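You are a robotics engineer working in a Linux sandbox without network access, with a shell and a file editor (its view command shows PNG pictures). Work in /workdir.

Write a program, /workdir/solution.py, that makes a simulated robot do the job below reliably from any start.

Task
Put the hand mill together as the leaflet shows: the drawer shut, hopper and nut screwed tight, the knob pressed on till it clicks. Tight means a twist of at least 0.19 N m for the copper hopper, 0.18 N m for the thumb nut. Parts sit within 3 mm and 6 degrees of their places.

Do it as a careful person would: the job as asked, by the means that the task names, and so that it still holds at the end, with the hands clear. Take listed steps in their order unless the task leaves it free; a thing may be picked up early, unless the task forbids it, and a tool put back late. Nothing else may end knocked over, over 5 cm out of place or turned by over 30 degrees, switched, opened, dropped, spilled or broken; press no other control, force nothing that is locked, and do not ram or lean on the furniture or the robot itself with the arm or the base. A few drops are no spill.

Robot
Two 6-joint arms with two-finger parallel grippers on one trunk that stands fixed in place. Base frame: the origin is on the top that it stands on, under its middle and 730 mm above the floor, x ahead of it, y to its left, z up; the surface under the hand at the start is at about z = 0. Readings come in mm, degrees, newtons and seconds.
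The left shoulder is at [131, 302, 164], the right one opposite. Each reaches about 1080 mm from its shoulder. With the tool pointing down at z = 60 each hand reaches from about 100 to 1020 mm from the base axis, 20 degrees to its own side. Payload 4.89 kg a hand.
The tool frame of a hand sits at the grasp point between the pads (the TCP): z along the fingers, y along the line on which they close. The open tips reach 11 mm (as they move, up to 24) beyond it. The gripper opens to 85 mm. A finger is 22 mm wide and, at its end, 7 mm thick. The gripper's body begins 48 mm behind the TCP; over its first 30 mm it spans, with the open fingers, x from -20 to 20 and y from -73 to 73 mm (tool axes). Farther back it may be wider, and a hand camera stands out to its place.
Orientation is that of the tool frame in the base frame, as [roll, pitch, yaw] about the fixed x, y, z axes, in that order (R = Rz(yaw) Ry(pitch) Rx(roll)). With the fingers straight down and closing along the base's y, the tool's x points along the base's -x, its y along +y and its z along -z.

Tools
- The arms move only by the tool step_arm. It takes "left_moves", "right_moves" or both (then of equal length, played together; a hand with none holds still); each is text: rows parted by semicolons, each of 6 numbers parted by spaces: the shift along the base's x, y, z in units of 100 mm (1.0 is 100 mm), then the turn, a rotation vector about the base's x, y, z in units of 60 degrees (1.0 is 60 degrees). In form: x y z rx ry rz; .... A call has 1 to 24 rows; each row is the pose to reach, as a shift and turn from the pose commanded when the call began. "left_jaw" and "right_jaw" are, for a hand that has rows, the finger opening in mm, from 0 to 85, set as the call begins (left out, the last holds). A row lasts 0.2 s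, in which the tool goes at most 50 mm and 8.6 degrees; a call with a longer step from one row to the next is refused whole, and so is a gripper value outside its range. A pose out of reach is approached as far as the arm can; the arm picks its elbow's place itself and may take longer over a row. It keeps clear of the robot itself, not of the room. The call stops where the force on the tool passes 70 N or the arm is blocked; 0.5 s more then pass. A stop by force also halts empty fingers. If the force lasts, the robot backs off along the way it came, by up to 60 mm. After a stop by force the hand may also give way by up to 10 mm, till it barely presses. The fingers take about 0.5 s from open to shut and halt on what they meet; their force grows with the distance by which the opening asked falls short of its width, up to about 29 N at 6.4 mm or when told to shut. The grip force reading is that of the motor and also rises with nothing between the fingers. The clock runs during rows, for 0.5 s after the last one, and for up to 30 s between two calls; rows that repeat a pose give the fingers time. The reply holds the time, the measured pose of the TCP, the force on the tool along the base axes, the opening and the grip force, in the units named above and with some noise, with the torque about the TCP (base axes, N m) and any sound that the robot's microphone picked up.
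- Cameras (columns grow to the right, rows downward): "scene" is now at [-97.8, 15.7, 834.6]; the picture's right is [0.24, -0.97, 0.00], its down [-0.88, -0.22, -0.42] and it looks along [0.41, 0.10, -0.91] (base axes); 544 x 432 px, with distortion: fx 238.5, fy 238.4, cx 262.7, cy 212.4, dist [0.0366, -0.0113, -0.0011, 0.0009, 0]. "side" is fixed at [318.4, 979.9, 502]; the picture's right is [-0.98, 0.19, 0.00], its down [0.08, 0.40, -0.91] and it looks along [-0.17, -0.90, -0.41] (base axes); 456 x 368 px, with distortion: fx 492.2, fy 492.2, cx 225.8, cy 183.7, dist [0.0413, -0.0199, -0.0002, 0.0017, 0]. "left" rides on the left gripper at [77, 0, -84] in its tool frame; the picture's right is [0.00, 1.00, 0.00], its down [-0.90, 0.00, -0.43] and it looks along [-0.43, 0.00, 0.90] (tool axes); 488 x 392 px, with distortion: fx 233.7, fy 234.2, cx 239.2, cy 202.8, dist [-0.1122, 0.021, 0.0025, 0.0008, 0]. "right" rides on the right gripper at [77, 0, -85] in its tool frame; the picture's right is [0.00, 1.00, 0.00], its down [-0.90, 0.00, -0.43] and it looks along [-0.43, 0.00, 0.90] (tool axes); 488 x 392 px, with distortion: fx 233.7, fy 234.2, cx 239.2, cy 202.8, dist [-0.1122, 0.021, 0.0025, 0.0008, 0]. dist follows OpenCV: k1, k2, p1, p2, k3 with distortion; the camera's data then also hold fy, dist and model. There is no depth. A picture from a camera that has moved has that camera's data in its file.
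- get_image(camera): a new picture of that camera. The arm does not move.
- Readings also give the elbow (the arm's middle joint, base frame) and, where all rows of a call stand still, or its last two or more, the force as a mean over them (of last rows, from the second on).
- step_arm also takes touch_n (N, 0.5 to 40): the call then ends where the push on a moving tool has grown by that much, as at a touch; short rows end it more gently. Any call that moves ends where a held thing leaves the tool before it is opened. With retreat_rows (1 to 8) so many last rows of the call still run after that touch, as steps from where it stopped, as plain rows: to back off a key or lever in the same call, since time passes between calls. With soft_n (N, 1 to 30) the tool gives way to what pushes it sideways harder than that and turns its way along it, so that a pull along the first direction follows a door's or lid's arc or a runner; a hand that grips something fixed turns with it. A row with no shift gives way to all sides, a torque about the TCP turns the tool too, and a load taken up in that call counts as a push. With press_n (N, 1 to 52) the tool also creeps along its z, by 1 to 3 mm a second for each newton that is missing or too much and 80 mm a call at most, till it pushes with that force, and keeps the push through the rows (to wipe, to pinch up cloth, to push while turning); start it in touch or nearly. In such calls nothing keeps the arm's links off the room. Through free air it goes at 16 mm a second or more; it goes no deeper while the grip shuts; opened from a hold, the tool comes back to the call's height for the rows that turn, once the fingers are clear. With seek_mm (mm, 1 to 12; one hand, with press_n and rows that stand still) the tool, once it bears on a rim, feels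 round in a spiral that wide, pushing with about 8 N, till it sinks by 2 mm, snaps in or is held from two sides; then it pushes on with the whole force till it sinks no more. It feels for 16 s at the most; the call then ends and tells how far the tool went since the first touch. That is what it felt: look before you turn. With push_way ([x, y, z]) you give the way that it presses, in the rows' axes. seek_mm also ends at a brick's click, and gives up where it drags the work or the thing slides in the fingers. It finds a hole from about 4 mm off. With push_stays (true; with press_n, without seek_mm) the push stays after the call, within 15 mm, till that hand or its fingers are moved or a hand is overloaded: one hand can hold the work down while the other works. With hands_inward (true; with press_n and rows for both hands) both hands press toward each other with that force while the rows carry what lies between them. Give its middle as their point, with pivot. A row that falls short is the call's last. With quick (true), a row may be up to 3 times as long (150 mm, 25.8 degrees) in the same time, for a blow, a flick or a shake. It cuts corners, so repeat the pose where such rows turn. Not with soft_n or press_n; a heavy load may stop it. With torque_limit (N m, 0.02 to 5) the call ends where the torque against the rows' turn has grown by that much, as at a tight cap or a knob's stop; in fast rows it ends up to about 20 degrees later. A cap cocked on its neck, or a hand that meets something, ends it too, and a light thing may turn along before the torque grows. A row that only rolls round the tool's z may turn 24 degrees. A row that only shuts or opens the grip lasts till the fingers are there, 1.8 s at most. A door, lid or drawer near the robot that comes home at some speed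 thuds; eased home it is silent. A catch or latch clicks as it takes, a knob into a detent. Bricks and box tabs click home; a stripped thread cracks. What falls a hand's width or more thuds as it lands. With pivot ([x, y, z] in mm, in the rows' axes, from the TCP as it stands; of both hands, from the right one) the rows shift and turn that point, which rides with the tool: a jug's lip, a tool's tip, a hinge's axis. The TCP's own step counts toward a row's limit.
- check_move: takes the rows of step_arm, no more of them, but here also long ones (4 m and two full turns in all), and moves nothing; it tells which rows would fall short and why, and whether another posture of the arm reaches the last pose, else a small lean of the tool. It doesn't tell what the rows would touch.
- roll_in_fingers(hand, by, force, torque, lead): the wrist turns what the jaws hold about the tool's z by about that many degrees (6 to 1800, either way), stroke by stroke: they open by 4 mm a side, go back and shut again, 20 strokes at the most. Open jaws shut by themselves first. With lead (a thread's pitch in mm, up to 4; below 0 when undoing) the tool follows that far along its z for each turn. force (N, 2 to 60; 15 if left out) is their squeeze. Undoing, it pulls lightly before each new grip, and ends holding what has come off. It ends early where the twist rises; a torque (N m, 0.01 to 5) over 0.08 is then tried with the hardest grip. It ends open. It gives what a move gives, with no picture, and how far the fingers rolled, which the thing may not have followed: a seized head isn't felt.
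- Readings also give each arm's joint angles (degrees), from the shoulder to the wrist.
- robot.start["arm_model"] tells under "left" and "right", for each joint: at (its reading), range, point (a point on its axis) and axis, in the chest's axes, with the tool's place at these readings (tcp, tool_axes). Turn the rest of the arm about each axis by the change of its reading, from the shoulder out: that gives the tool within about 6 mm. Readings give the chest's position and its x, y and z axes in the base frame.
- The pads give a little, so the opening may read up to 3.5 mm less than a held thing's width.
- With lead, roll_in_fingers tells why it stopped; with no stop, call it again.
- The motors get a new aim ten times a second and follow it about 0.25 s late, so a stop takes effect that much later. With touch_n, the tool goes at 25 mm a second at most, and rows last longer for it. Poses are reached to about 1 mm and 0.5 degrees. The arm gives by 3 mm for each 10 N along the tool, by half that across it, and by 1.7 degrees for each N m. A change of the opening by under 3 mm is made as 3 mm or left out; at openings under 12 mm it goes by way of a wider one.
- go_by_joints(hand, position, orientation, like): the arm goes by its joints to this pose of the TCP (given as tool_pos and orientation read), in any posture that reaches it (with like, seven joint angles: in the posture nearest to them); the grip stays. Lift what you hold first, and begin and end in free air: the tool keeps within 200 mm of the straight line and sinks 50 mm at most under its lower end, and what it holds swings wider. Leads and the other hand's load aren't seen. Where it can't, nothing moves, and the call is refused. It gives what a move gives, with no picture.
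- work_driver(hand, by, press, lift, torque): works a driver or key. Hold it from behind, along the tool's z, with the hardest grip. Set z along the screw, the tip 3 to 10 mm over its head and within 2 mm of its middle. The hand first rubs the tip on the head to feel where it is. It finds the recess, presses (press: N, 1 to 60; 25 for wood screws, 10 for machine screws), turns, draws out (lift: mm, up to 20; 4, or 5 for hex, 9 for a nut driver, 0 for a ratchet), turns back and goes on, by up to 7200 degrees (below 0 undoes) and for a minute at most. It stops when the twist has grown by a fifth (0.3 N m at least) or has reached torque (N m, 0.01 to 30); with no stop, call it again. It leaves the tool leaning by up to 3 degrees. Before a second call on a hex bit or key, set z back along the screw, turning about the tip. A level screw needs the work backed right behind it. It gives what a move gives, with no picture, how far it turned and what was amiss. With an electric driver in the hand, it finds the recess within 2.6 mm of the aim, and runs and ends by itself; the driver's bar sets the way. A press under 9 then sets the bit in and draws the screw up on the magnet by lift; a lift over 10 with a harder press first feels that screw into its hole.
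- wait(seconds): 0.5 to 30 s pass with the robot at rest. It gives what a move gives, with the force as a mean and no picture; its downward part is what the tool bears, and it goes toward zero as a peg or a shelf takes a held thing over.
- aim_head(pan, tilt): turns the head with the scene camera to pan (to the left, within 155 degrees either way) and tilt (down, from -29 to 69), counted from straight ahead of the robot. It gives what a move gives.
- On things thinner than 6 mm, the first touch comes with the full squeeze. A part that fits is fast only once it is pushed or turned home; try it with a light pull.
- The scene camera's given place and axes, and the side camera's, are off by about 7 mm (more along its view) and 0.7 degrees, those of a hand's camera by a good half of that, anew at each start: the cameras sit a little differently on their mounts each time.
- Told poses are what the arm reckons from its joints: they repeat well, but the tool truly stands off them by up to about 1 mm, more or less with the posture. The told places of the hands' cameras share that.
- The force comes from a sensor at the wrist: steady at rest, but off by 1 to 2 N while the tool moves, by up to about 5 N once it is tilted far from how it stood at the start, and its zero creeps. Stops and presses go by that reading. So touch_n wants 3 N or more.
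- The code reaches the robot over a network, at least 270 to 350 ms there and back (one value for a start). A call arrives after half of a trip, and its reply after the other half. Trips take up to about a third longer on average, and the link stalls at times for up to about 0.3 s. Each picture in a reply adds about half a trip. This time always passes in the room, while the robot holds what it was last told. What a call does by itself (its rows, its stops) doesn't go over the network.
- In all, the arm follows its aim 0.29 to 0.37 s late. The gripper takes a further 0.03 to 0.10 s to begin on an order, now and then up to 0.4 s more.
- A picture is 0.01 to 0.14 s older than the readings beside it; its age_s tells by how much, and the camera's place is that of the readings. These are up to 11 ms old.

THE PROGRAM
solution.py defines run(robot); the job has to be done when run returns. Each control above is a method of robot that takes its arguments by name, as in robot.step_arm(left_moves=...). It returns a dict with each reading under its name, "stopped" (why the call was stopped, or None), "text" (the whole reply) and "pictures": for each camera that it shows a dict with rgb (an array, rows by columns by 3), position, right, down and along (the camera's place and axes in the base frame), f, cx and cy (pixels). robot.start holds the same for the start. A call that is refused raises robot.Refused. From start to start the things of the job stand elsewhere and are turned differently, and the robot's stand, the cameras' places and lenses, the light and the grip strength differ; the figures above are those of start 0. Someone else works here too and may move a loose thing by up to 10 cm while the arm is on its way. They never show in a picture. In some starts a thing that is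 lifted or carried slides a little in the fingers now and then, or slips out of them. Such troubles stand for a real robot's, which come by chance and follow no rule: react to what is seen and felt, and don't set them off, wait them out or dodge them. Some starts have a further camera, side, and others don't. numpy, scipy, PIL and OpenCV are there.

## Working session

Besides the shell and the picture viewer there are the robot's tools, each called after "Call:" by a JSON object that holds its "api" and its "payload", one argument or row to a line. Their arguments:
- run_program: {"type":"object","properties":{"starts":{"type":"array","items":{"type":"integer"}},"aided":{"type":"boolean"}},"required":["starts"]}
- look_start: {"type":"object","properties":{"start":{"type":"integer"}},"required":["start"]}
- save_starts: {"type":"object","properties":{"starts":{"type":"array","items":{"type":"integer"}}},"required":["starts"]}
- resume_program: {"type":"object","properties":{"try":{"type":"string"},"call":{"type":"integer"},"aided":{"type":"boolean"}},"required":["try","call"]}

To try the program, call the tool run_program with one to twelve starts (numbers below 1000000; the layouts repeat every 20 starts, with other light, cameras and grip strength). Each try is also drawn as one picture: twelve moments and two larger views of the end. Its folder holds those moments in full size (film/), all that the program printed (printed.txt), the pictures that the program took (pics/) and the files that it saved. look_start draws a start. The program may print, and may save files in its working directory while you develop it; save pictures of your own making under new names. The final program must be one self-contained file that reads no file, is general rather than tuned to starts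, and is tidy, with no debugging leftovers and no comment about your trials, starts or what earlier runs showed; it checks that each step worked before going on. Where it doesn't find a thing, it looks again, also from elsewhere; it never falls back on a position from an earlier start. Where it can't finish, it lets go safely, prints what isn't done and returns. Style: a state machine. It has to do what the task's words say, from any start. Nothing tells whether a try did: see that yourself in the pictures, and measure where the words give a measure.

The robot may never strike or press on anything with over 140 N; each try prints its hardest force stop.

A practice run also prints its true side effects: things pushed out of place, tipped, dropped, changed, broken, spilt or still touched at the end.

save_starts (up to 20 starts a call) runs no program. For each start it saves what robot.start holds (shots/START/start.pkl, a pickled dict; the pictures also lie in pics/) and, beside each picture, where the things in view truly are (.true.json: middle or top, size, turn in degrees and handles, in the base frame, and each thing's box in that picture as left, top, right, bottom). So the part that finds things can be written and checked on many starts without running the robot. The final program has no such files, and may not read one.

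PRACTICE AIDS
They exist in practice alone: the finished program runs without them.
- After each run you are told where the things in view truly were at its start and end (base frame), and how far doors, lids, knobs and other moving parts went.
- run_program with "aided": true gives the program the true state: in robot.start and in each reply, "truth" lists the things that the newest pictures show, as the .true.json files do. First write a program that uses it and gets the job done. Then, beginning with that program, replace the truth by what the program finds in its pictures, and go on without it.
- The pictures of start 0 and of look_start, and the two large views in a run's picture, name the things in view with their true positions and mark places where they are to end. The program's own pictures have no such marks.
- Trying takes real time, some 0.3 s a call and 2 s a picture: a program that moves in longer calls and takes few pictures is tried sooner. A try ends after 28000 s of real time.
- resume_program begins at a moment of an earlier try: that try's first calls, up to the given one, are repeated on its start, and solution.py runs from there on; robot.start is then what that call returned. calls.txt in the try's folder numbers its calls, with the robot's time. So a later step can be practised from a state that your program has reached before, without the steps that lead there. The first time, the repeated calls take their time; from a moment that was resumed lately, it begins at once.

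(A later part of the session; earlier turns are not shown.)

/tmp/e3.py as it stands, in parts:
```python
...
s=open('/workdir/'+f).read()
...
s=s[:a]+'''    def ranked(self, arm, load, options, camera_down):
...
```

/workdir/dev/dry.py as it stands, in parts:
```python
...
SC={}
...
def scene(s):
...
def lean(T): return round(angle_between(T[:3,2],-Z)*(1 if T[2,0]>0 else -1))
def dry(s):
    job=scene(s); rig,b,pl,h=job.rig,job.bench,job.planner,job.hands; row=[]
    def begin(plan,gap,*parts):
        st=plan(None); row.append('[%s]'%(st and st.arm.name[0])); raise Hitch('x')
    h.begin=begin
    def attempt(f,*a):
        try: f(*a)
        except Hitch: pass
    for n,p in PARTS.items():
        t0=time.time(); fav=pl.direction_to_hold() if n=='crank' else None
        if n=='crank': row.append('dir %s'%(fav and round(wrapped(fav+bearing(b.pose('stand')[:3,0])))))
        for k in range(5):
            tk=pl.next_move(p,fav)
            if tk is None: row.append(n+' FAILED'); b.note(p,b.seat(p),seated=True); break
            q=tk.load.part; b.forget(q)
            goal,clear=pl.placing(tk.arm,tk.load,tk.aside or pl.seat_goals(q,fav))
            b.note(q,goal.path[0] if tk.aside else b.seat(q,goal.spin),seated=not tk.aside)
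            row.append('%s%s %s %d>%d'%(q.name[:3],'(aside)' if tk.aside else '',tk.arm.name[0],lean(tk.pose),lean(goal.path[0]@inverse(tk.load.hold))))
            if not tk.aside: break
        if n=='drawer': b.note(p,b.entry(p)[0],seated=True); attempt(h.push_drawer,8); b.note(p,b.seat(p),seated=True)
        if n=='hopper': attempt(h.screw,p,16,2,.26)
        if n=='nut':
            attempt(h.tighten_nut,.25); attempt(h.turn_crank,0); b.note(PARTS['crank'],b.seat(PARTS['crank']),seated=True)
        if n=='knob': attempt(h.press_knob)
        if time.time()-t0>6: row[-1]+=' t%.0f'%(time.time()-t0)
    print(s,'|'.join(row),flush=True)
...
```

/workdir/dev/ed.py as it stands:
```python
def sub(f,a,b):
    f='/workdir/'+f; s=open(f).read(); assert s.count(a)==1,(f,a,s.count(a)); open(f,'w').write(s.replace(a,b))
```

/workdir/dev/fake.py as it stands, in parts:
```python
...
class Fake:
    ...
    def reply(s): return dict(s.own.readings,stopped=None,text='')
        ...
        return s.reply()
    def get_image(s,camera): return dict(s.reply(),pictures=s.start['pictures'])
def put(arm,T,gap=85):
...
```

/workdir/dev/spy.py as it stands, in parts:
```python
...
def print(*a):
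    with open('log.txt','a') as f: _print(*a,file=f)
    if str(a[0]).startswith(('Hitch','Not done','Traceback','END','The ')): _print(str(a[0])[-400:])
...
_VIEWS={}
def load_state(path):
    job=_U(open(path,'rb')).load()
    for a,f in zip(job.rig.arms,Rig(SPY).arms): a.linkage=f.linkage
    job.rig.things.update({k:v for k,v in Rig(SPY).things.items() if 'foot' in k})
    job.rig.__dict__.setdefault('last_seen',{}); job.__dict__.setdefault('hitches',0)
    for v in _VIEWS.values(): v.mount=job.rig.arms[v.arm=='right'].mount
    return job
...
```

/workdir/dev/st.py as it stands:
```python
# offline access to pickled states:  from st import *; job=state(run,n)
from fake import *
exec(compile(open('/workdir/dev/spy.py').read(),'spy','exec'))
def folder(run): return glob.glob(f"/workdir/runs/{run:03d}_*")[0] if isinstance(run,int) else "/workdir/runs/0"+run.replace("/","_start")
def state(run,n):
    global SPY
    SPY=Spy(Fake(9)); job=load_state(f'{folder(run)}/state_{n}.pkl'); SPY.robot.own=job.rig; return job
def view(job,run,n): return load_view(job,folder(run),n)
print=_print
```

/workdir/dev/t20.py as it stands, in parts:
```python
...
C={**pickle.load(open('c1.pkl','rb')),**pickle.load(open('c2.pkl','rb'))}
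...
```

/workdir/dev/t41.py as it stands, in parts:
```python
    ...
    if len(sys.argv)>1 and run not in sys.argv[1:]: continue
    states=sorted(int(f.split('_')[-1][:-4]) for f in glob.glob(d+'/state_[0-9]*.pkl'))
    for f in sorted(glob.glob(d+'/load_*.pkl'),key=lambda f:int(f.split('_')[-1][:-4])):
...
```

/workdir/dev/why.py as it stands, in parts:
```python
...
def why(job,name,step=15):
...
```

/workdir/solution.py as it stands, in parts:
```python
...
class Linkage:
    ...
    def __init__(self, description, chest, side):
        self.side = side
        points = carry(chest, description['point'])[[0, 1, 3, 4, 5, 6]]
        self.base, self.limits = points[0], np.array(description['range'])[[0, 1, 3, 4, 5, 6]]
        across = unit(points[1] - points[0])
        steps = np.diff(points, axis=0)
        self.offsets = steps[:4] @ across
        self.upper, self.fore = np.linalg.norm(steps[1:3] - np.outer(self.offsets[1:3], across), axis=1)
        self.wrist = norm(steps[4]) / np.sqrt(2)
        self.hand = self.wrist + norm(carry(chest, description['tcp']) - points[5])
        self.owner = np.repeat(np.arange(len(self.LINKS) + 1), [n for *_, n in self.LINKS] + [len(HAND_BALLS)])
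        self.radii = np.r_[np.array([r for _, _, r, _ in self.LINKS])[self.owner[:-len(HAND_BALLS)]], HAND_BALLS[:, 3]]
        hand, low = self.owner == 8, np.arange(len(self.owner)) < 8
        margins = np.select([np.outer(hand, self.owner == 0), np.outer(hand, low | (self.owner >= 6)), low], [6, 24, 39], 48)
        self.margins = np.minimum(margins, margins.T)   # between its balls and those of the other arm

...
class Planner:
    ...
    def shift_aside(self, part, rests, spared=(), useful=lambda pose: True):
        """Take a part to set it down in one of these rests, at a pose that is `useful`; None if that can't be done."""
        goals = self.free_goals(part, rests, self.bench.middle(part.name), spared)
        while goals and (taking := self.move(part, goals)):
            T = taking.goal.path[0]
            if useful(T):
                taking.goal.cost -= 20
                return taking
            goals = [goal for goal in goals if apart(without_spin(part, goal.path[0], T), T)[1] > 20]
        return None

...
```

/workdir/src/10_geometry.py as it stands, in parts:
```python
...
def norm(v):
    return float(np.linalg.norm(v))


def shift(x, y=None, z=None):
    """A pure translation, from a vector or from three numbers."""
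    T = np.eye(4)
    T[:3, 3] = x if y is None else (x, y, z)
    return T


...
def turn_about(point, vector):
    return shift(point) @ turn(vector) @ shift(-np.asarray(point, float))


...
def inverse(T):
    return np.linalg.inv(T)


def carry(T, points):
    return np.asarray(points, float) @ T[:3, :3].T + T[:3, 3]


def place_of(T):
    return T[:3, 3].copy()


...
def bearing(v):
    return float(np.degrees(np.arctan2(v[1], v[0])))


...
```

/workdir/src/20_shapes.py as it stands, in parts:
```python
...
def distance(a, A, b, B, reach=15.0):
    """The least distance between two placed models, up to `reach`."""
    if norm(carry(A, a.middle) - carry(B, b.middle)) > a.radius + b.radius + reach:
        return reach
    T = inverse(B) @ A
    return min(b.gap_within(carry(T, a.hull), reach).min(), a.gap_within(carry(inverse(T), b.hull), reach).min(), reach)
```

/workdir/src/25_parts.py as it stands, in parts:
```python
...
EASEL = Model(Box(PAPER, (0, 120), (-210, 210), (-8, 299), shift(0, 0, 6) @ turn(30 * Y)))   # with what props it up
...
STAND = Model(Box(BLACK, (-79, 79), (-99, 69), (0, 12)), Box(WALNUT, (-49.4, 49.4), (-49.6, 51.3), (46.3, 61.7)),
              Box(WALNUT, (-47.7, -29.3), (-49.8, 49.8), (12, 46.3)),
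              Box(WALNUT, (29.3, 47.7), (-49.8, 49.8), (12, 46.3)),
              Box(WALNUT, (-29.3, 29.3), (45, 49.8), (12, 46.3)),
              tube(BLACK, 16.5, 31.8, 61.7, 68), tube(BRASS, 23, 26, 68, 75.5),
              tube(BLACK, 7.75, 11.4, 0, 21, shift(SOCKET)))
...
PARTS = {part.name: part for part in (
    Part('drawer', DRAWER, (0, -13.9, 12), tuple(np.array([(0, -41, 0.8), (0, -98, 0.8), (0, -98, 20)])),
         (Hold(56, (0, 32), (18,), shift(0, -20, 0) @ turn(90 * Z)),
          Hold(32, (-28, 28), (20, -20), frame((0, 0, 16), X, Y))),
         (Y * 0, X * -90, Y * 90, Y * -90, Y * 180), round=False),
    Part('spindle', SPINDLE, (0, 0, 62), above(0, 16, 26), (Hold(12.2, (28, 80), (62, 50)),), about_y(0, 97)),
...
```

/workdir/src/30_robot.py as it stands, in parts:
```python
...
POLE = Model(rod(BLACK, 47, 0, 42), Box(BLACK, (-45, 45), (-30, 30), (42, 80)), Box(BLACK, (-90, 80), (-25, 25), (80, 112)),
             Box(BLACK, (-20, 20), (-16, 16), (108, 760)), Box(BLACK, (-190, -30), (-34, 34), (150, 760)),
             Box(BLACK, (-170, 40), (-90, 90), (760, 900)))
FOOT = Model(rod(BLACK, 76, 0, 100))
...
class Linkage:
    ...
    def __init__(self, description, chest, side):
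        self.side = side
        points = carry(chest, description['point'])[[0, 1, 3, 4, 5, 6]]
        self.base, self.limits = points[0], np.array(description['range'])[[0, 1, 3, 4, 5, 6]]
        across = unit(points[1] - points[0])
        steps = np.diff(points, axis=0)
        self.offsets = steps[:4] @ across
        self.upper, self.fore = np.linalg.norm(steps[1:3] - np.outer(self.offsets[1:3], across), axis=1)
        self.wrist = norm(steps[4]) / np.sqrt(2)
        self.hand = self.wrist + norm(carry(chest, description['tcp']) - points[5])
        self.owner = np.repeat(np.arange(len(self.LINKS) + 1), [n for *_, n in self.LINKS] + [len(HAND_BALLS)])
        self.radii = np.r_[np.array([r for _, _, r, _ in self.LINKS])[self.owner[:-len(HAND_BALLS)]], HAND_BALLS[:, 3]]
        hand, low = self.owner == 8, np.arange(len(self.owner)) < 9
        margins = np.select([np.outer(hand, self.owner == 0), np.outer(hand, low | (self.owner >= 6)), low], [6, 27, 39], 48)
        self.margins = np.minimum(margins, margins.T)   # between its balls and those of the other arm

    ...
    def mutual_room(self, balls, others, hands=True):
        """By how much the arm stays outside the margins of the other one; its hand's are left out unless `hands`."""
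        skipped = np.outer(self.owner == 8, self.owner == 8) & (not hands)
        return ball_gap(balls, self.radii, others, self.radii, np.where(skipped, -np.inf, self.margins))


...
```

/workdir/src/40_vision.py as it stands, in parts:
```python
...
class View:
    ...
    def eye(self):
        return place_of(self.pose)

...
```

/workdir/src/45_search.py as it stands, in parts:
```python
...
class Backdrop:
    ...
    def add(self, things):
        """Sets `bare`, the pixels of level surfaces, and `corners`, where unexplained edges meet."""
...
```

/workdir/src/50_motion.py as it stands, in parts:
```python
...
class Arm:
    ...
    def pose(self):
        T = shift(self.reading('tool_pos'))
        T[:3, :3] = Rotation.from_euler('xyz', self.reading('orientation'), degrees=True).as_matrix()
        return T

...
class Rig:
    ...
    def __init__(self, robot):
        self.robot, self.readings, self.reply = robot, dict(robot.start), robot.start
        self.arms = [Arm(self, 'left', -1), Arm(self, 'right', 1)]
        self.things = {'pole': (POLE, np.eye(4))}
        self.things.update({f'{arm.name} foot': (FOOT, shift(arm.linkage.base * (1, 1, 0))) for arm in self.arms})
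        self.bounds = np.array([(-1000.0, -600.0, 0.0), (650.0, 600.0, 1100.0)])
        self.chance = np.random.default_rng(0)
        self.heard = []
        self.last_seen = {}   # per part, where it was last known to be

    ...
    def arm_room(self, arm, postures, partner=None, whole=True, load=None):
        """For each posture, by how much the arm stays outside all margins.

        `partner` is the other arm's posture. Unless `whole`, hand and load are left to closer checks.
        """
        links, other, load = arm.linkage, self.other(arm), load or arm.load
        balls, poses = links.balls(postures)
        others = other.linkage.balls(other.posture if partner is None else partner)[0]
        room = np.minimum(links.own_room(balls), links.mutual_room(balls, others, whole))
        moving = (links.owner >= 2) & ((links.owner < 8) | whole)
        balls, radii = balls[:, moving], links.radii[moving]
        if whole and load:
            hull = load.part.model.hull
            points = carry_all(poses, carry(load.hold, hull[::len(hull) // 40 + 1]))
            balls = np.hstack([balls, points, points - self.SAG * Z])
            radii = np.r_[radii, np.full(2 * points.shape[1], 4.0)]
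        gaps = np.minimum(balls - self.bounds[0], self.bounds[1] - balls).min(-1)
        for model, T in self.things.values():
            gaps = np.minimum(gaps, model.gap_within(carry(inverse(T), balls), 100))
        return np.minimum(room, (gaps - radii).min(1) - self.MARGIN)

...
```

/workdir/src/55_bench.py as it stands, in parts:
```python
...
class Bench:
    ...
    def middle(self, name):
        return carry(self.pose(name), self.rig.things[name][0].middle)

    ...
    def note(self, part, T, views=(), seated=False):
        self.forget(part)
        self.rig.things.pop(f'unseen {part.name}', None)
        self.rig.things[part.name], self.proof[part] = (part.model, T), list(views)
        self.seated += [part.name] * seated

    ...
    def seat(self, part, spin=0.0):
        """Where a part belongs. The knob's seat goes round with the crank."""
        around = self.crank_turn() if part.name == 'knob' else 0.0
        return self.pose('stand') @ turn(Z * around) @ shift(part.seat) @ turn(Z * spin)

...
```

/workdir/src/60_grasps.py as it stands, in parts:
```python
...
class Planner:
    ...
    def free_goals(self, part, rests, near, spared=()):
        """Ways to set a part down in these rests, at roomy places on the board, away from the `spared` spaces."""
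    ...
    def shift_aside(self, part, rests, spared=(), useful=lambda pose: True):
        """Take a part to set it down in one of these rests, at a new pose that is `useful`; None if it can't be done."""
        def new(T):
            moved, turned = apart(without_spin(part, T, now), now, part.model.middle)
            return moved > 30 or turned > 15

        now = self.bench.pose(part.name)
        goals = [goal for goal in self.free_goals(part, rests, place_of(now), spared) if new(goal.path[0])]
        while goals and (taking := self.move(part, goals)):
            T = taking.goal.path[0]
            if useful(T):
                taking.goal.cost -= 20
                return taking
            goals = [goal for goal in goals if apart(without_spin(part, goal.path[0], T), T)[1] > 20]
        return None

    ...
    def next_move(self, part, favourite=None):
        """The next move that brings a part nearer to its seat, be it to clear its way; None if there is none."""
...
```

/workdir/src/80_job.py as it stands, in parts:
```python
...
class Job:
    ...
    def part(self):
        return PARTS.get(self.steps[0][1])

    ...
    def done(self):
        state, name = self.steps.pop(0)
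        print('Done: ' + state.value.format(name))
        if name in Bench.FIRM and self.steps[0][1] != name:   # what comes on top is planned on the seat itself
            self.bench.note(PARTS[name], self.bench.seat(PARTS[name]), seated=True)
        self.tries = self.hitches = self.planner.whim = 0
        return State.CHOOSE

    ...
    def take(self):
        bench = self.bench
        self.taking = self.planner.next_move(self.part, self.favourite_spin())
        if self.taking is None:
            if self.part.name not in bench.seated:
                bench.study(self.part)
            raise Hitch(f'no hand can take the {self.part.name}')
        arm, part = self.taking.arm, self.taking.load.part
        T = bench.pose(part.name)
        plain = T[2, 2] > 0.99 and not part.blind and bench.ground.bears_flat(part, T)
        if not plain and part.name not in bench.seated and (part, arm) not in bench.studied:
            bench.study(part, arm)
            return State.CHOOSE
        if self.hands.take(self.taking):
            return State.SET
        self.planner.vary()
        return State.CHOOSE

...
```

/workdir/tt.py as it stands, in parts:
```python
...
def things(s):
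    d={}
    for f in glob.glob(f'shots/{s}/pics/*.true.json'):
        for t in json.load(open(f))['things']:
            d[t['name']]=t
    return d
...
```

```bash
cd /workdir/dev; cat > /tmp/e.py <<'E'
from ed import sub
sub('src/60_grasps.py','self.free_goals(part, rests, place_of(now), spared)','self.free_goals(part, rests, self.bench.middle(part.name), spared)')
sub('dev/fake.py',"    def get_image(","    def check_move(s,**k): return s.reply()\n    def get_image(")
E
python3 - < /tmp/e.py; export OMP_NUM_THREADS=1 OPENBLAS_NUM_THREADS=1; cat load.py | head -20; python3 - <<'E'
from dry import *
print(list(SC))
E
(timeout 560 python3 dry.py start1 start14 start20 start21 start22 start23 > /tmp/d1.txt &  timeout 560 python3 dry.py start24 start25 start26 start27 start28 start30 > /tmp/d2.txt; wait); cat /tmp/d1.txt /tmp/d2.txt
```

```text
import glob,sys,pickle,time,json
sys.path.insert(0,'/workdir/dev')
from mont import mont
for _f in sorted(glob.glob('/workdir/src/*.py')):
    exec(compile(open(_f).read(),_f,'exec'))
np.set_printoptions(precision=2,suppress=True,linewidth=160)
def overlay(view,items,c=None,rad=None,size=480,flip=True,blockers=()):
    img=np.uint8(np.clip(view.rgb[...,::-1],0,255))
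    if c is None: c=carry(items[0][1],items[0][0].middle)
    if rad is None: rad=items[0][0].radius*1.15
    uv=view.project(np.array(c,float)); r=rad*view.focal[0]/norm(c-view.eye); s=size/(2*r)
    sg=-1 if flip else 1
    M=np.array([[sg*s,0,size/2-sg*s*uv[0]],[0,sg*s,size/2-sg*s*uv[1]]])
    out=cv2.warpAffine(img,M,(size,size),flags=cv2.INTER_CUBIC)
    for m,T in items:
        t=Trace(view,m,T,blockers)
        for p,w in zip(view.project(carry(T,t.points))@M[:,:2].T+M[:,2],t.weight):
            cv2.circle(out,tuple(np.int32(np.round(p*8))),9,(0,255,0) if w>0.9 else (255,255,0) if w>0.4 else (255,0,255),-1,cv2.LINE_AA,3)
    return out
def true_pose(t,model):
['start1', 'start14', 'start20', 'start21', 'start22', 'start23', 'start24', 'start25', 'start26', 'start27', 'start28', 'start30']
{'drawer': [356, 948], 'spindle': [632], 'ring': [751], 'hopper': [759], 'lid': [395], 'collar': [400], 'crank': [696, 602, 36, 1392], 'nut': [400], 'knob': [400], 'brush': [717]} t10
start1 dra l 0>0|[r]|spi l -47>50|rin l 20>20|hop l 0>0|[r]|lid r 0>0|col r -33>10|dir 60|cra r 10>10|nut r 0>0|[l]|[r]|kno(aside) r 18>1|kno r -31>50|[r]|bru r 30>30
start14 dra l 0>0|[r]|spi(aside) r 43>43|spi l -37>60 t7|rin l 20>20|hop l 0>0|[r]|lid r 0>0|col r -19>40|dir 60|cra(aside) r 0>0|cra l 10>10|nut(aside) r -13>40|nut r 0>0|[l]|[r]|kno r 0>0|[r]|bru r 20>20
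start20 dra l 0>0|[l]|spi l 30>30|rin l 13>30|hop l 0>0|[l]|lid r 0>0|col r -9>30|dir 60|cra(aside) l 0>0|cra l 10>10|nut r 0>0|[l]|[l]|kno r -51>30|[l]|bru r 30>30
start21 dra l 0>0|[r]|spi l -37>60|rin l 20>20|hop l 0>0|[r]|lid r 0>0|col r 54>10|dir 60|cra r 10>10|nut r 0>0|[l]|[r]|kno(aside) r 23>1|kno r -31>50|[r]|bru r 30>30
start22 col(aside) r 0>0|dra l 0>0|[r]|spi l -37>60|rin l 20>20|hop l 0>0|[r]|lid r 15>-10|col r 0>0|dir 60|cra r 0>0|nut r 0>0|[l]|[r]|kno(aside) r 7>1|kno r -25>60|[r]|bru r 30>30
start23 dra l 0>0|[l]|spi l 30>30|rin l 20>20|hop l 0>0|[l]|lid r 0>0|col r 6>-30|dir 60|cra r 10>10|nut r 0>0|[l]|[l]|kno r 0>0|[l]|bru r 30>30
{'drawer': [356, 948], 'spindle': [632], 'ring': [751], 'hopper': [759], 'lid': [395], 'collar': [400], 'crank': [696, 602, 36, 1392], 'nut': [400], 'knob': [400], 'brush': [717]} t10
start24 dra l 0>0|[l]|spi l 0>0|rin l 20>20|hop l 21>0|[l]|lid r 0>0|col r 0>0|dir 60|cra l 10>10|nut r 0>0|[l]|[l]|kno r -30>60|[r]|bru r 30>30
start25 dra l 0>0|[r]|spi(aside) l 23>7|spi l -37>60|rin l 20>20|hop l 0>0|[r]|lid r 0>0|col r 0>0|dir 60|cra r 10>10|nut(aside) l 60>-30|nut l -33>60|[l]|[r]|kno r 10>10|[r]|bru r 20>20
start26 dra l 0>0|[l]|spi l 0>0|rin l 20>20|hop l 0>0|[l]|lid r 0>0|col r 0>0|dir 60|cra r 0>0|nut(aside) r -33>60|nut r -30>60|[l]|[l]|kno r 0>0|[r]|bru r 30>30
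start27 kno(aside) l 0>0|dra l 0>0|[l]|spi l 40>40|rin l 20>20|hop l 0>0|[l]|lid r 0>0|col r 53>10|dir 60|cra r 0>0|nut r 30>30|[l]|[l] t6|kno r 0>0|[r]|bru r 30>30
start28 lid(aside) r 0>0|nut(aside) r 0>0|dra l 0>0|[r]|spi l 0>0|rin l 20>20|hop l 0>0|[l]|lid r 0>0|col r -17>30|dir 60|cra l 10>10|nut r 0>0|[l]|[l]|kno r 10>10|[l]|bru r 30>30
start30 dra l 0>0|[l]|spi l 0>0|rin l 20>20|hop l 0>0|[r]|lid r 0>0|col r -14>40|dir 60|cra r 0>0|nut r 10>10|[l]|[r]|kno r -33>50|[r]|bru r 30>30
```

```bash
cd /workdir/dev; export OMP_NUM_THREADS=1 OPENBLAS_NUM_THREADS=1; cat > mk.py <<'E'
# scenes of all layouts from the states saved after the survey
from dry import *
from st import *
import re,os,st
have={int(k[5:])%20 for k in SC}; out={}
for d in sorted(glob.glob('/workdir/runs/04[1-7]_start*'))[::-1]:
    s=int(d.split('start')[1])
    if s%20 in have: continue
    ns=sorted(int(re.findall(r'state_(\d+)',f)[0]) for f in glob.glob(d+'/state_[0-9]*.pkl'))
    if len(ns)<2 or ns[0]!=0: continue
    try: job=state(d.split('/')[-1][1:].replace('_start','/'),ns[1])
    except Exception as e: print(d,e); continue
    th=job.rig.things
    if not all(n in th for n in PARTS): continue
    out[f'start{s}']=dict({n:th[n][1] for n in list(PARTS)+['board','stand']},leaflets=[T for n,(m,T) in th.items() if 'leaflet' in n]); have.add(s%20); st._VIEWS.clear()
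print(sorted(have),list(out)); pickle.dump(out,open('scenes9.pkl','wb'))
E
python3 mk.py; ls scenes*
```

```text
[0, 1, 2, 3, 4, 5, 6, 7, 8, 9, 10, 11, 12, 13, 14, 15, 16, 17, 18, 19] ['start39', 'start38', 'start37', 'start36', 'start33', 'start31', 'start29', 'start15', 'start12']
scenes1.pkl
scenes2.pkl
scenes9.pkl
```

```bash
cd /workdir/dev; export OMP_NUM_THREADS=1 OPENBLAS_NUM_THREADS=1; cat > mix.py <<'E'
# planner dry run on scenes mixed from the layouts
from dry import *
REAL=dict(SC)
def mixed(seed):
    rng=np.random.default_rng(seed); keys=list(REAL); A=REAL[keys[rng.integers(len(keys))]]; C=REAL[keys[rng.integers(len(keys))]]
    d=dict(board=A['board'],leaflets=A['leaflets'],stand=A['board']@inverse(C['board'])@C['stand'])
    placed=[(STAND,d['stand']),(POLE,np.eye(4)),(FOOT,shift(60,420,0)),(FOOT,shift(60,-420,0))]+[(EASEL,T) for T in A['leaflets']]
    for n in rng.permutation(list(PARTS)):
        p=PARTS[n]
        for _ in range(500):
            B=REAL[keys[rng.integers(len(keys))]]; T=A['board']@inverse(B['board'])@B[n]
            if rng.random()<.5: T=turn_about(place_of(A['board']),Z*180)@T
            loc=carry(inverse(A['board']),carry(T,p.model.middle))
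            if abs(loc[0])<90 and abs(loc[1])<270: T=turn_about(carry(T,p.model.middle),Z*rng.uniform(0,360))@T
            if all(distance(p.model,T,*o,reach=12)>6 for o in placed): break
        else: return mixed(seed+1000)
        d[n]=T; placed.append((p.model,T))
    return d
if __name__=='__main__':
    for a in sys.argv[1:]:
        if a.startswith('start'): dry(a)
        else: SC['mix'+a]=mixed(int(a)); dry('mix'+a)
E
(timeout 570 python3 mix.py start39 start38 start37 start36 start33 $(seq 0 12) > /tmp/d1.txt 2>&1 &  timeout 570 python3 mix.py start31 start29 start15 start12 $(seq 20 32) > /tmp/d2.txt 2>&1; wait); cat /tmp/d1.txt /tmp/d2.txt | sed 's/|\[[lr]\]//g'
```

```text
start39 dra l 0>0|spi r 0>0|rin l 20>20|hop l 0>0|lid r 0>0|col r 0>0|dir 60|cra r 10>10|nut r 0>0|kno r 0>0|bru r 30>30
start38 dra l 0>0|spi l 0>0|rin l 20>20|hop l 0>0|lid r 17>-10|col r 4>40|dir 60|cra r 10>10|kno(aside) r 10>10|nut(aside) r 43>-10|nut r 30>-60 t8|kno r 0>0|bru r 20>20
start37 lid(aside) r 0>0|cra(aside) r 0>0|dra l 0>0|spi r 0>0|rin l 20>20|hop l 0>0|lid l 0>0|col r 0>0|dir 60|cra l 10>10|nut r 0>0|kno r 0>0|bru r 30>30
start36 dra l 0>0|spindle FAILED t12|rin l 20>20|hop l 0>0|lid r 0>0|col r 0>0|dir 60|cra r 10>10|nut r 0>0|kno r -32>50|bru r 20>20
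start33 dra l 0>0|spi l -37>60|rin l 20>20|hop l 0>0|lid r 0>0|col r 0>0|dir 60|cra r 0>0|bru(aside) r 10>10|nut l 50>50|kno r 0>0|bru l 30>30
mix0 dra l 0>0|spi r 0>0|rin r 20>20|hop l 0>0|lid r 0>0|col l 16>-20|dir 60|cra(aside) r 0>0|cra r 0>0|nut l 0>0|kno r -32>50|bru l 30>30
mix1 dra l 0>0|spi l 30>30|rin l 20>20|hop r 10>10|lid r 0>0|col r -24>20|dir 60|cra l 10>10|nut l 0>0|kno r -51>30|bru r 30>30
mix2 dra l 0>0|spi l -37>60|rin r 20>20|hop l 0>0|lid l 10>10|col l 0>0|dir 60|cra r 10>10|nut(aside) r 63>20|nut r 0>0|kno(aside) l 9>1|kno l -25>60|bru l 30>30
mix3 dra r 0>0|spi l 0>0|rin l 20>20|hop l 0>0|lid l 0>0|col l 54>10|dir 60|cra l 0>0|nut l 10>10|kno r 0>0|bru r 30>30
mix4 dra l 0>0|spi l -37>60|rin l 3>30|hop r 10>10|lid r 0>0|col l 8>-40|dir 60|cra r 10>10|nut l 0>0|kno l 0>0|bru l 30>30
mix5 dra r 0>0|spi(aside) r 13>13|spi l -37>60 t9|rin l 20>20|hop r 0>0|lid r 0>0|col l 12>-40|dir 60|cra l 0>0|nut r 0>0|kno l 0>0|bru l 30>30
mix6 dra l 0>0|spi l 0>0|rin r 20>20|hop r 10>10|lid r 0>0|col r 0>0|dir 60|cra l 0>0|nut l 0>0|bru(aside) l 0>0|kno r 60>60 t13|bru r 20>20
mix7 dra l 0>0|spi(aside) r 23>7|spi l -37>60|rin r 20>20|hop l 0>0|lid r 0>0|col r 63>20|dir 60|cra l 0>0|nut r 0>0|kno r 0>0|bru l 30>30
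mix8 dra r 0>0|spi r 0>0|rin r 20>20|hop r 0>0|lid l 0>0|col l 6>-30|dir 60|cra l 0>0|nut l 0>0|kno l 10>10|bru l 30>30
mix9 dra l 0>0|spi l -37>60|rin r 20>20|hop r 0>0|lid r 0>0|col l 0>0|dir 60|cra l 10>10|nut(aside) r 0>0|nut r 0>0|kno l 0>0|bru l 30>30
mix10 dra l 0>0|spi r 20>20|rin l 20>20|hop l 0>0|lid l 0>0|col r 0>0|dir 60|cra r 10>10|nut l 0>0|kno l 0>0|bru r 30>30
mix11 kno(aside) l 0>0|dra l 0>0|spi l 30>30|rin r 20>20|hop r 0>0|lid l 25>30|col l -15>30|dir 60|cra r 0>0|nut l 0>0|kno l 0>0|bru r 30>30
mix12 dra r 0>0|spi r 0>0|rin l 20>20|hop r 0>0|lid l 0>0|col l 0>0|dir 60|cra l 10>10|nut l 0>0|kno r 0>0|bru r 30>30
start31 dra l 0>0|spi l 0>0|rin l 20>20|hop l 0>0|lid r 0>0|col r 0>0|dir 60|cra r 10>10|nut r -10>-10|kno(aside) r 8>1|kno r -25>60|bru r 30>30
start29 dra l 0>0|spi l 10>10|rin l 20>20|hop l 0>0|lid r 0>0|col r 10>10|dir 60|cra r 0>0|nut r 0>0|kno r 0>0|bru r 30>30
start15 dra l 0>0|spi l 6>-40|rin l 20>20|hop l 0>0|lid r 0>0|col r 5>40|dir 60|cra r 0>0|nut r 0>0|kno r 0>0|bru r 30>30
start12 dra l 0>0|spi l 0>0|rin l 20>20|hop l 0>0|lid r 0>0|col r 0>0|dir 60|cra r 0>0|nut r 0>0|kno r 0>0|bru r 30>30
mix20 dra r 0>0|spi r -62>-20|rin r 20>20|hop l 0>0|lid l 10>10|col l 10>10|dir 60|cra l 0>0|nut l 0>0|kno r 0>0|bru l 30>30
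mix21 col(aside) r 0>0|dra l 0>0|spi l -37>60|rin r 20>20|hop r 0>0|lid r 0>0|col l 0>0|dir 60|cra r 0>0|nut r 0>0|kno r 0>0|bru r 30>30
mix22 cra(aside) r 0>0|dra r 0>0|spi l 0>0|rin r 30>30|hop r 18>20|lid l 26>20|col r 0>0|dir 60|cra l 10>10|nut l 0>0|kno l 0>0|bru l 30>30
mix23 dra l 0>0|spi l 0>0|rin l 20>20|hop l 0>0|lid r 0>0|col l 23>-30|dir 60|cra r 10>10|nut r 0>0|kno(aside) l 5>1|kno l -21>60|bru r 30>30
mix24 dra r 0>0|spi l 0>0|rin r 20>20|hop l 0>0|lid l 0>0|col r 53>10|dir 60|cra l 10>10|nut(aside) l 60>-30|nut l -33>60|kno(aside) l 22>1|kno l -25>60|bru l 30>30
mix25 dra l 0>0|spi l 10>10|rin r 20>20|hop l 0>0|lid r 0>0|col r -17>30|dir 60|cra r 10>10|nut r 0>0|kno l 0>0|bru l 30>30
mix26 hop(aside) r 0>0|dra l 0>0|spi r 0>0|rin l 20>20|hop r 0>0|lid r 0>0|col r 0>0|dir 60|cra r 10>10|nut r 0>0|kno r 0>0|bru r 30>30
mix27 dra l 0>0|spi r 0>0|rin r 20>20|hop l 0>0|lid r 0>0|col r 6>-30|dir 60|cra r 10>10|nut l 0>0|kno l 0>0|bru l 30>30
mix28 dra l 0>0|spi l 0>0|rin r 20>20|hop l 0>0|lid l 0>0|kno(aside) l 0>0|col l -18>30 t9|dir 60|cra r 10>10|nut r 0>0|kno l 0>0|bru l 30>30
mix29 col(aside) l 0>0|dra r 0>0|spi l -37>60|rin r 20>20|hop r 0>0|lid r 0>0|col l 0>0|dir 60|cra l 10>10|nut l 40>40|kno r 10>10|bru l 30>30
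mix30 dra r 0>0|spi l -37>60|rin r 20>20|hop r 0>0|lid l 10>10|col l 0>0|dir 60|cra l 10>10|nut r -20>-20|kno r -41>40|bru r 30>30
mix31 dra l 0>0|spi r 0>0|rin r 3>30|hop r 0>0|lid r 0>0|col l -33>10|dir 60|cra l 0>0|nut l 0>0|kno l 0>0|bru r 30>30
mix32 dra l 0>0|spi l 0>0|rin r 20>20|hop r 0>0|lid r 0>0|col r 10>10|dir 60|cra(aside) l -20>-20|cra l 10>10|nut l 20>20|kno(aside) l 5>1|kno l -25>60|bru r 30>30
```

```bash
cd /workdir/dev; export OMP_NUM_THREADS=1 OPENBLAS_NUM_THREADS=1; grep -h "plan ('spindle\|note spindle" ../runs/047_start36/log.txt ../runs/047_start16/log.txt | cut -c1-150; cat > t51.py <<'E'
from why import *
job=scene('start36'); job.bench.note(PARTS['drawer'],job.bench.seat(PARTS['drawer']),seated=True)
for n,(m,T) in job.rig.things.items(): print(n,np.round(carry(T,m.middle)),np.round(T[:3,2],2))
why(job,'spindle')
for m in (24,20,16):
    for a in job.rig.arms: a.linkage.margins[(a.linkage.margins>6)&(a.linkage.margins<30)]=m
    tk=job.planner.next_move(PARTS['spindle']); print(m,tk and (tk.arm.name,tk.load.part.name,lean(tk.pose),bool(tk.aside)))
E
python3 t51.py
```

```text
    #45 note spindle [152.0, 316.0, 9.4] err [0.0, -0.0, -0.6] tilt 97/97 sc 
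    plan ('spindle', 'right', 'lean', -43, 'open', 34.2, 'aside')
    plan ('spindle', 'right', 'lean', -43, 'open', 34.2, 'aside')
    #105 note spindle [317.2, 271.1, 20.6]
    plan ('spindle', 'left', 'lean', -37, 'open', 34.2, '')
    #115 note spindle [318.0, 271.4, 21.5] err [0.0, 0.4, -0.5] tilt 97/97 sc 0.22 0.69 0.64
    plan ('spindle', 'left', 'lean', -37, 'open', 34.2, '')
    #140 note spindle [329.8, 82.0, 129.5] seated off 0.8
    #143 note spindle [330.1, 81.3, 129.5] seated off 0.5 err [0.1, -0.7, 0.5] tilt 0/0 sc 0.46 0.47 0.46
    #45 note spindle [151.9, 316.1, 9.6] err [-0.1, 0.1, -0.4] tilt 97/97 sc 
    plan ('spindle', 'left', 'lean', -26, 'open', 20.2, 'aside')
    #102 note spindle [151.3, 316.1, 9.4] err [-0.7, 0.1, -0.6] tilt 97/97 sc 0.25 0.63 0.63
    plan ('spindle', 'right', 'lean', -43, 'open', 34.2, 'aside')
    plan ('spindle', 'right', 'lean', -43, 'open', 34.2, 'aside')
    #119 note spindle [298.4, 273.0, 21.0]
    plan ('spindle', 'left', 'lean', -37, 'open', 34.2, '')
    #129 note spindle [296.8, 272.3, 21.5] err [-0.2, 0.3, -0.5] tilt 97/97 sc 0.20 0.63 0.61
    plan ('spindle', 'left', 'lean', -37, 'open', 34.2, '')
    #156 note spindle [329.5, 81.8, 129.9] seated off 0.9
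    #159 note spindle [329.8, 81.4, 129.9] seated off 0.9 err [0.8, -0.6, 0.9] tilt 1/0 sc 0.50 0.51 0.50
pole [-55.   0. 450.] [0. 0. 1.]
left foot [ 60. 420.  50.] [0. 0. 1.]
right foot [  60. -420.   50.] [0. 0. 1.]
board [350.  90.   6.] [0. 0. 1.]
stand [314.  83.  50.] [ 0. -0.  1.]
leaflet 0 [ 646. -136.  102.] [0. 0. 1.]
leaflet 1 [654. 320. 102.] [-0. -0.  1.]
spindle [152. 316.   9.] [-0.99  0.04 -0.12]
ring [264. 403.  24.] [ 0. -0.  1.]
hopper [450. 223.  42.] [0. 0. 1.]
lid [435. -79.  21.] [ 0. -0.  1.]
collar [ 335. -192.   17.] [-0. -0.  1.]
crank [338. -83.  23.] [0. 0. 1.]
nut [245. -52.  20.] [0. 0. 1.]
knob [ 186. -125.   13.] [-0.99 -0.02  0.16]
brush [ 279. -176.   49.] [0. 0. 1.]
drawer [311.  83.  41.] [ 0. -0.  1.]
spindle [206.59 313.95  16.07] tilt 97
  left {'noik': 350, 'table': 111, 'own': 10} [(-2, -2, 384, 43), (-5, -5, 400, 53), (-6, -6, 382, 43), (-12, -12, 380, 43)]
  right {'table': 395, 'mutual': 51, 'hand:left foot': 25} [(-1, 140, -1, -43), (-11, 140, -11, -43), (-15, 146, -15, 53), (-18, 140, -18, 43)]
24 ('right', 'spindle', -43, True)
20 ('right', 'spindle', -43, True)
16 ('right', 'spindle', -43, True)
```

```bash
cd /workdir/dev; cat > /tmp/e.py <<'E'
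from ed import sub
sub('src/30_robot.py','[6, 27, 39], 48)','[6, 24, 39], 48)')
sub('src/50_motion.py','''        self.chance = np.random.default_rng(0)
''','''        self.leeway = 0.0     # by how much a stroke among things may cut into the robot's margins to itself
        self.chance = np.random.default_rng(0)
''')
sub('src/50_motion.py','''links.mutual_room(balls, others, whole))
''','''links.mutual_room(balls, others, whole)) + self.leeway * (not whole)
''')
sub('src/80_job.py','''        if self.taking is None:
''','''        if self.taking is None:
            self.rig.leeway = min(self.rig.leeway + 4, 16)
''')
sub('src/80_job.py','self.planner.whim = 0','self.planner.whim = self.rig.leeway = 0')
sub('dev/spy.py',"job.rig.__dict__.setdefault('last_seen',{});","job.rig.__dict__.setdefault('leeway',0);")
sub('dev/dry.py',"""            if tk is None: row""","""            while tk is None and rig.leeway<16: rig.leeway+=4; row.append('LEEWAY'); tk=pl.next_move(p,fav)
            if tk is None: row""")
sub('dev/dry.py',"""        if n=='drawer': b.note""","""        rig.leeway=0
        if n=='drawer': b.note""")
sub('dev/mix.py',"""            if abs(loc[0])<90""","""            if not(abs(loc[0])<90 and abs(loc[1])<270): T=shift(0,rng.uniform(-40,40)*(abs(loc[1])<230),0)@T
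            if abs(loc[0])<90""")
E
python3 - < /tmp/e.py; export OMP_NUM_THREADS=1 OPENBLAS_NUM_THREADS=1
(timeout 570 python3 mix.py start36 start33 $(seq 100 125) > /tmp/d1.txt 2>&1 &  timeout 570 python3 mix.py $(seq 130 160) > /tmp/d2.txt 2>&1; wait); cat /tmp/d1.txt /tmp/d2.txt | wc -l; cat /tmp/d1.txt /tmp/d2.txt | sed 's/|\[[lr]\]//g' | grep "FAIL\|LEEW\|None\|Error\|^start"
```

```text
59
start36 dra l 0>0|spi(aside) r -43>-43|spi l -37>60|rin l 20>20|hop l 0>0|lid r 0>0|col r 0>0|dir 60|cra r 10>10|nut r 0>0|kno r -32>50|bru r 30>30
start33 dra l 0>0|spi l -37>60|rin l 20>20|hop l 0>0|lid r 0>0|col r 0>0|dir 60|cra r 0>0|bru(aside) r 10>10|nut l 50>50|kno r 0>0|bru l 30>30
mix125 dra r 0>0|spi l 40>40|rin r 20>20|hop r 10>10|lid l 10>10|col r 0>0|dir 60|cra l 10>10|nut r 0>0|LEEWAY|LEEWAY|LEEWAY|LEEWAY|knob FAILED t21|bru l 30>30
mix137 dra r 0>0|LEEWAY|LEEWAY|LEEWAY|LEEWAY|spindle FAILED t16|rin r 20>20|hop l -10>-10|lid l 0>0|col r -16>40|dir 60|cra r -10>-10|nut(aside) l 4>-40|nut l 0>0|kno l 0>0|bru l 20>20
mix146 dra l 0>0|LEEWAY|LEEWAY|LEEWAY|LEEWAY|spindle FAILED t169|rin r 30>30|hop l 0>0|lid r 10>10|col l 10>10|dir 60|cra(aside) l -10>-10|cra r 10>10|nut l 0>0|kno l -20>-20|bru l 30>30
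mix147 cra(aside) r 0>0|dra l 0>0|spi r 0>0|rin r 20>20|hop l 0>0|lid r 0>0|col l 0>0|dir 60|cra r 0>0|nut r 0>0|LEEWAY|LEEWAY|kno(aside) r 52>49|kno r -41>40 t16|bru l 30>30
```

```bash
cd /workdir/dev; export OMP_NUM_THREADS=1 OPENBLAS_NUM_THREADS=1; cat > t52.py <<'E'
from mix import *
from why import why
for seed,name in ((125,'knob'),(137,'spindle'),(146,'spindle')):
    SC['m']=mixed(seed); job=scene('m'); b=job.bench
    for n,p in PARTS.items():
        if n==name: break
        b.note(p,b.seat(p),seated=True)
    print(seed,'board',place_of(b.pose('board')).round(),'stand',place_of(b.pose('stand')).round(),round(bearing(b.pose('stand')[:3,0])),{n:b.middle(n).round().tolist() for n in PARTS if n not in b.seated and norm(b.middle(n)-b.middle(name))<150},np.round(b.pose(name)[:3,2],2))
    why(job,name)
E
python3 t52.py
```

```text
125 board [250.  53.  -0.] stand [307.  51.  12.] -91 {'knob': [94.0, 304.0, 13.0]} [-0.99  0.01  0.16]
knob [109.2  303.84  10.75] tilt 81
  left {'noik': 286, 'table': 84, 'hand:left foot': 10, 'own': 16} [(-30, -30, 344, 22), (-31, -31, 394, 59), (-33, -33, 396, 59), (-34, -34, 344, 22)]
  right {'table': 282, 'hand:board': 1, 'hand:left foot': 92, 'mutual': 21} [(-42, 148, -42, 59), (-46, 148, -46, 59), (-54, 152, -54, 59), (-58, 152, -58, 59)]
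137 board [297.  11.  -0.] stand [312.  10.  12.] -91 {'spindle': [168.0, -373.0, 9.0], 'ring': [212.0, -278.0, 24.0]} [-0.01 -0.99 -0.12]
spindle [ 168.82 -318.1    16.12] tilt 97
  left {'table': 223, 'mutual': 16, 'hand:right foot': 47, 'noik': 184, 'hand:ring': 1} [(-19, 116, -19, -17), (-21, 119, -21, 17), (-44, 106, -44, 13), (-44, 101, -44, -13)]
  right {'table': 69, 'noik': 396, 'own': 5, 'hand:ring': 1} [(-22, -22, 339, -43), (-24, -24, 340, 43), (-27, -27, 345, 43), (-29, -29, 349, -43)]
146 board [299.  51.  -0.] stand [314.  50.  12.] -90 {'spindle': [506.0, 35.0, 10.0], 'nut': [422.0, 137.0, 20.0]} [ 0.99 -0.01 -0.12]
spindle [451.31  35.26  16.2 ] tilt 97
  left {'table': 368, 'hand:stand': 6, 'hand:leaflet 0': 49, 'hand:leaflet 1': 25, 'noik': 23} []
  right {'table': 375, 'hand:stand': 6, 'hand:leaflet 0': 49, 'hand:leaflet 1': 25, 'noik': 16} []
```

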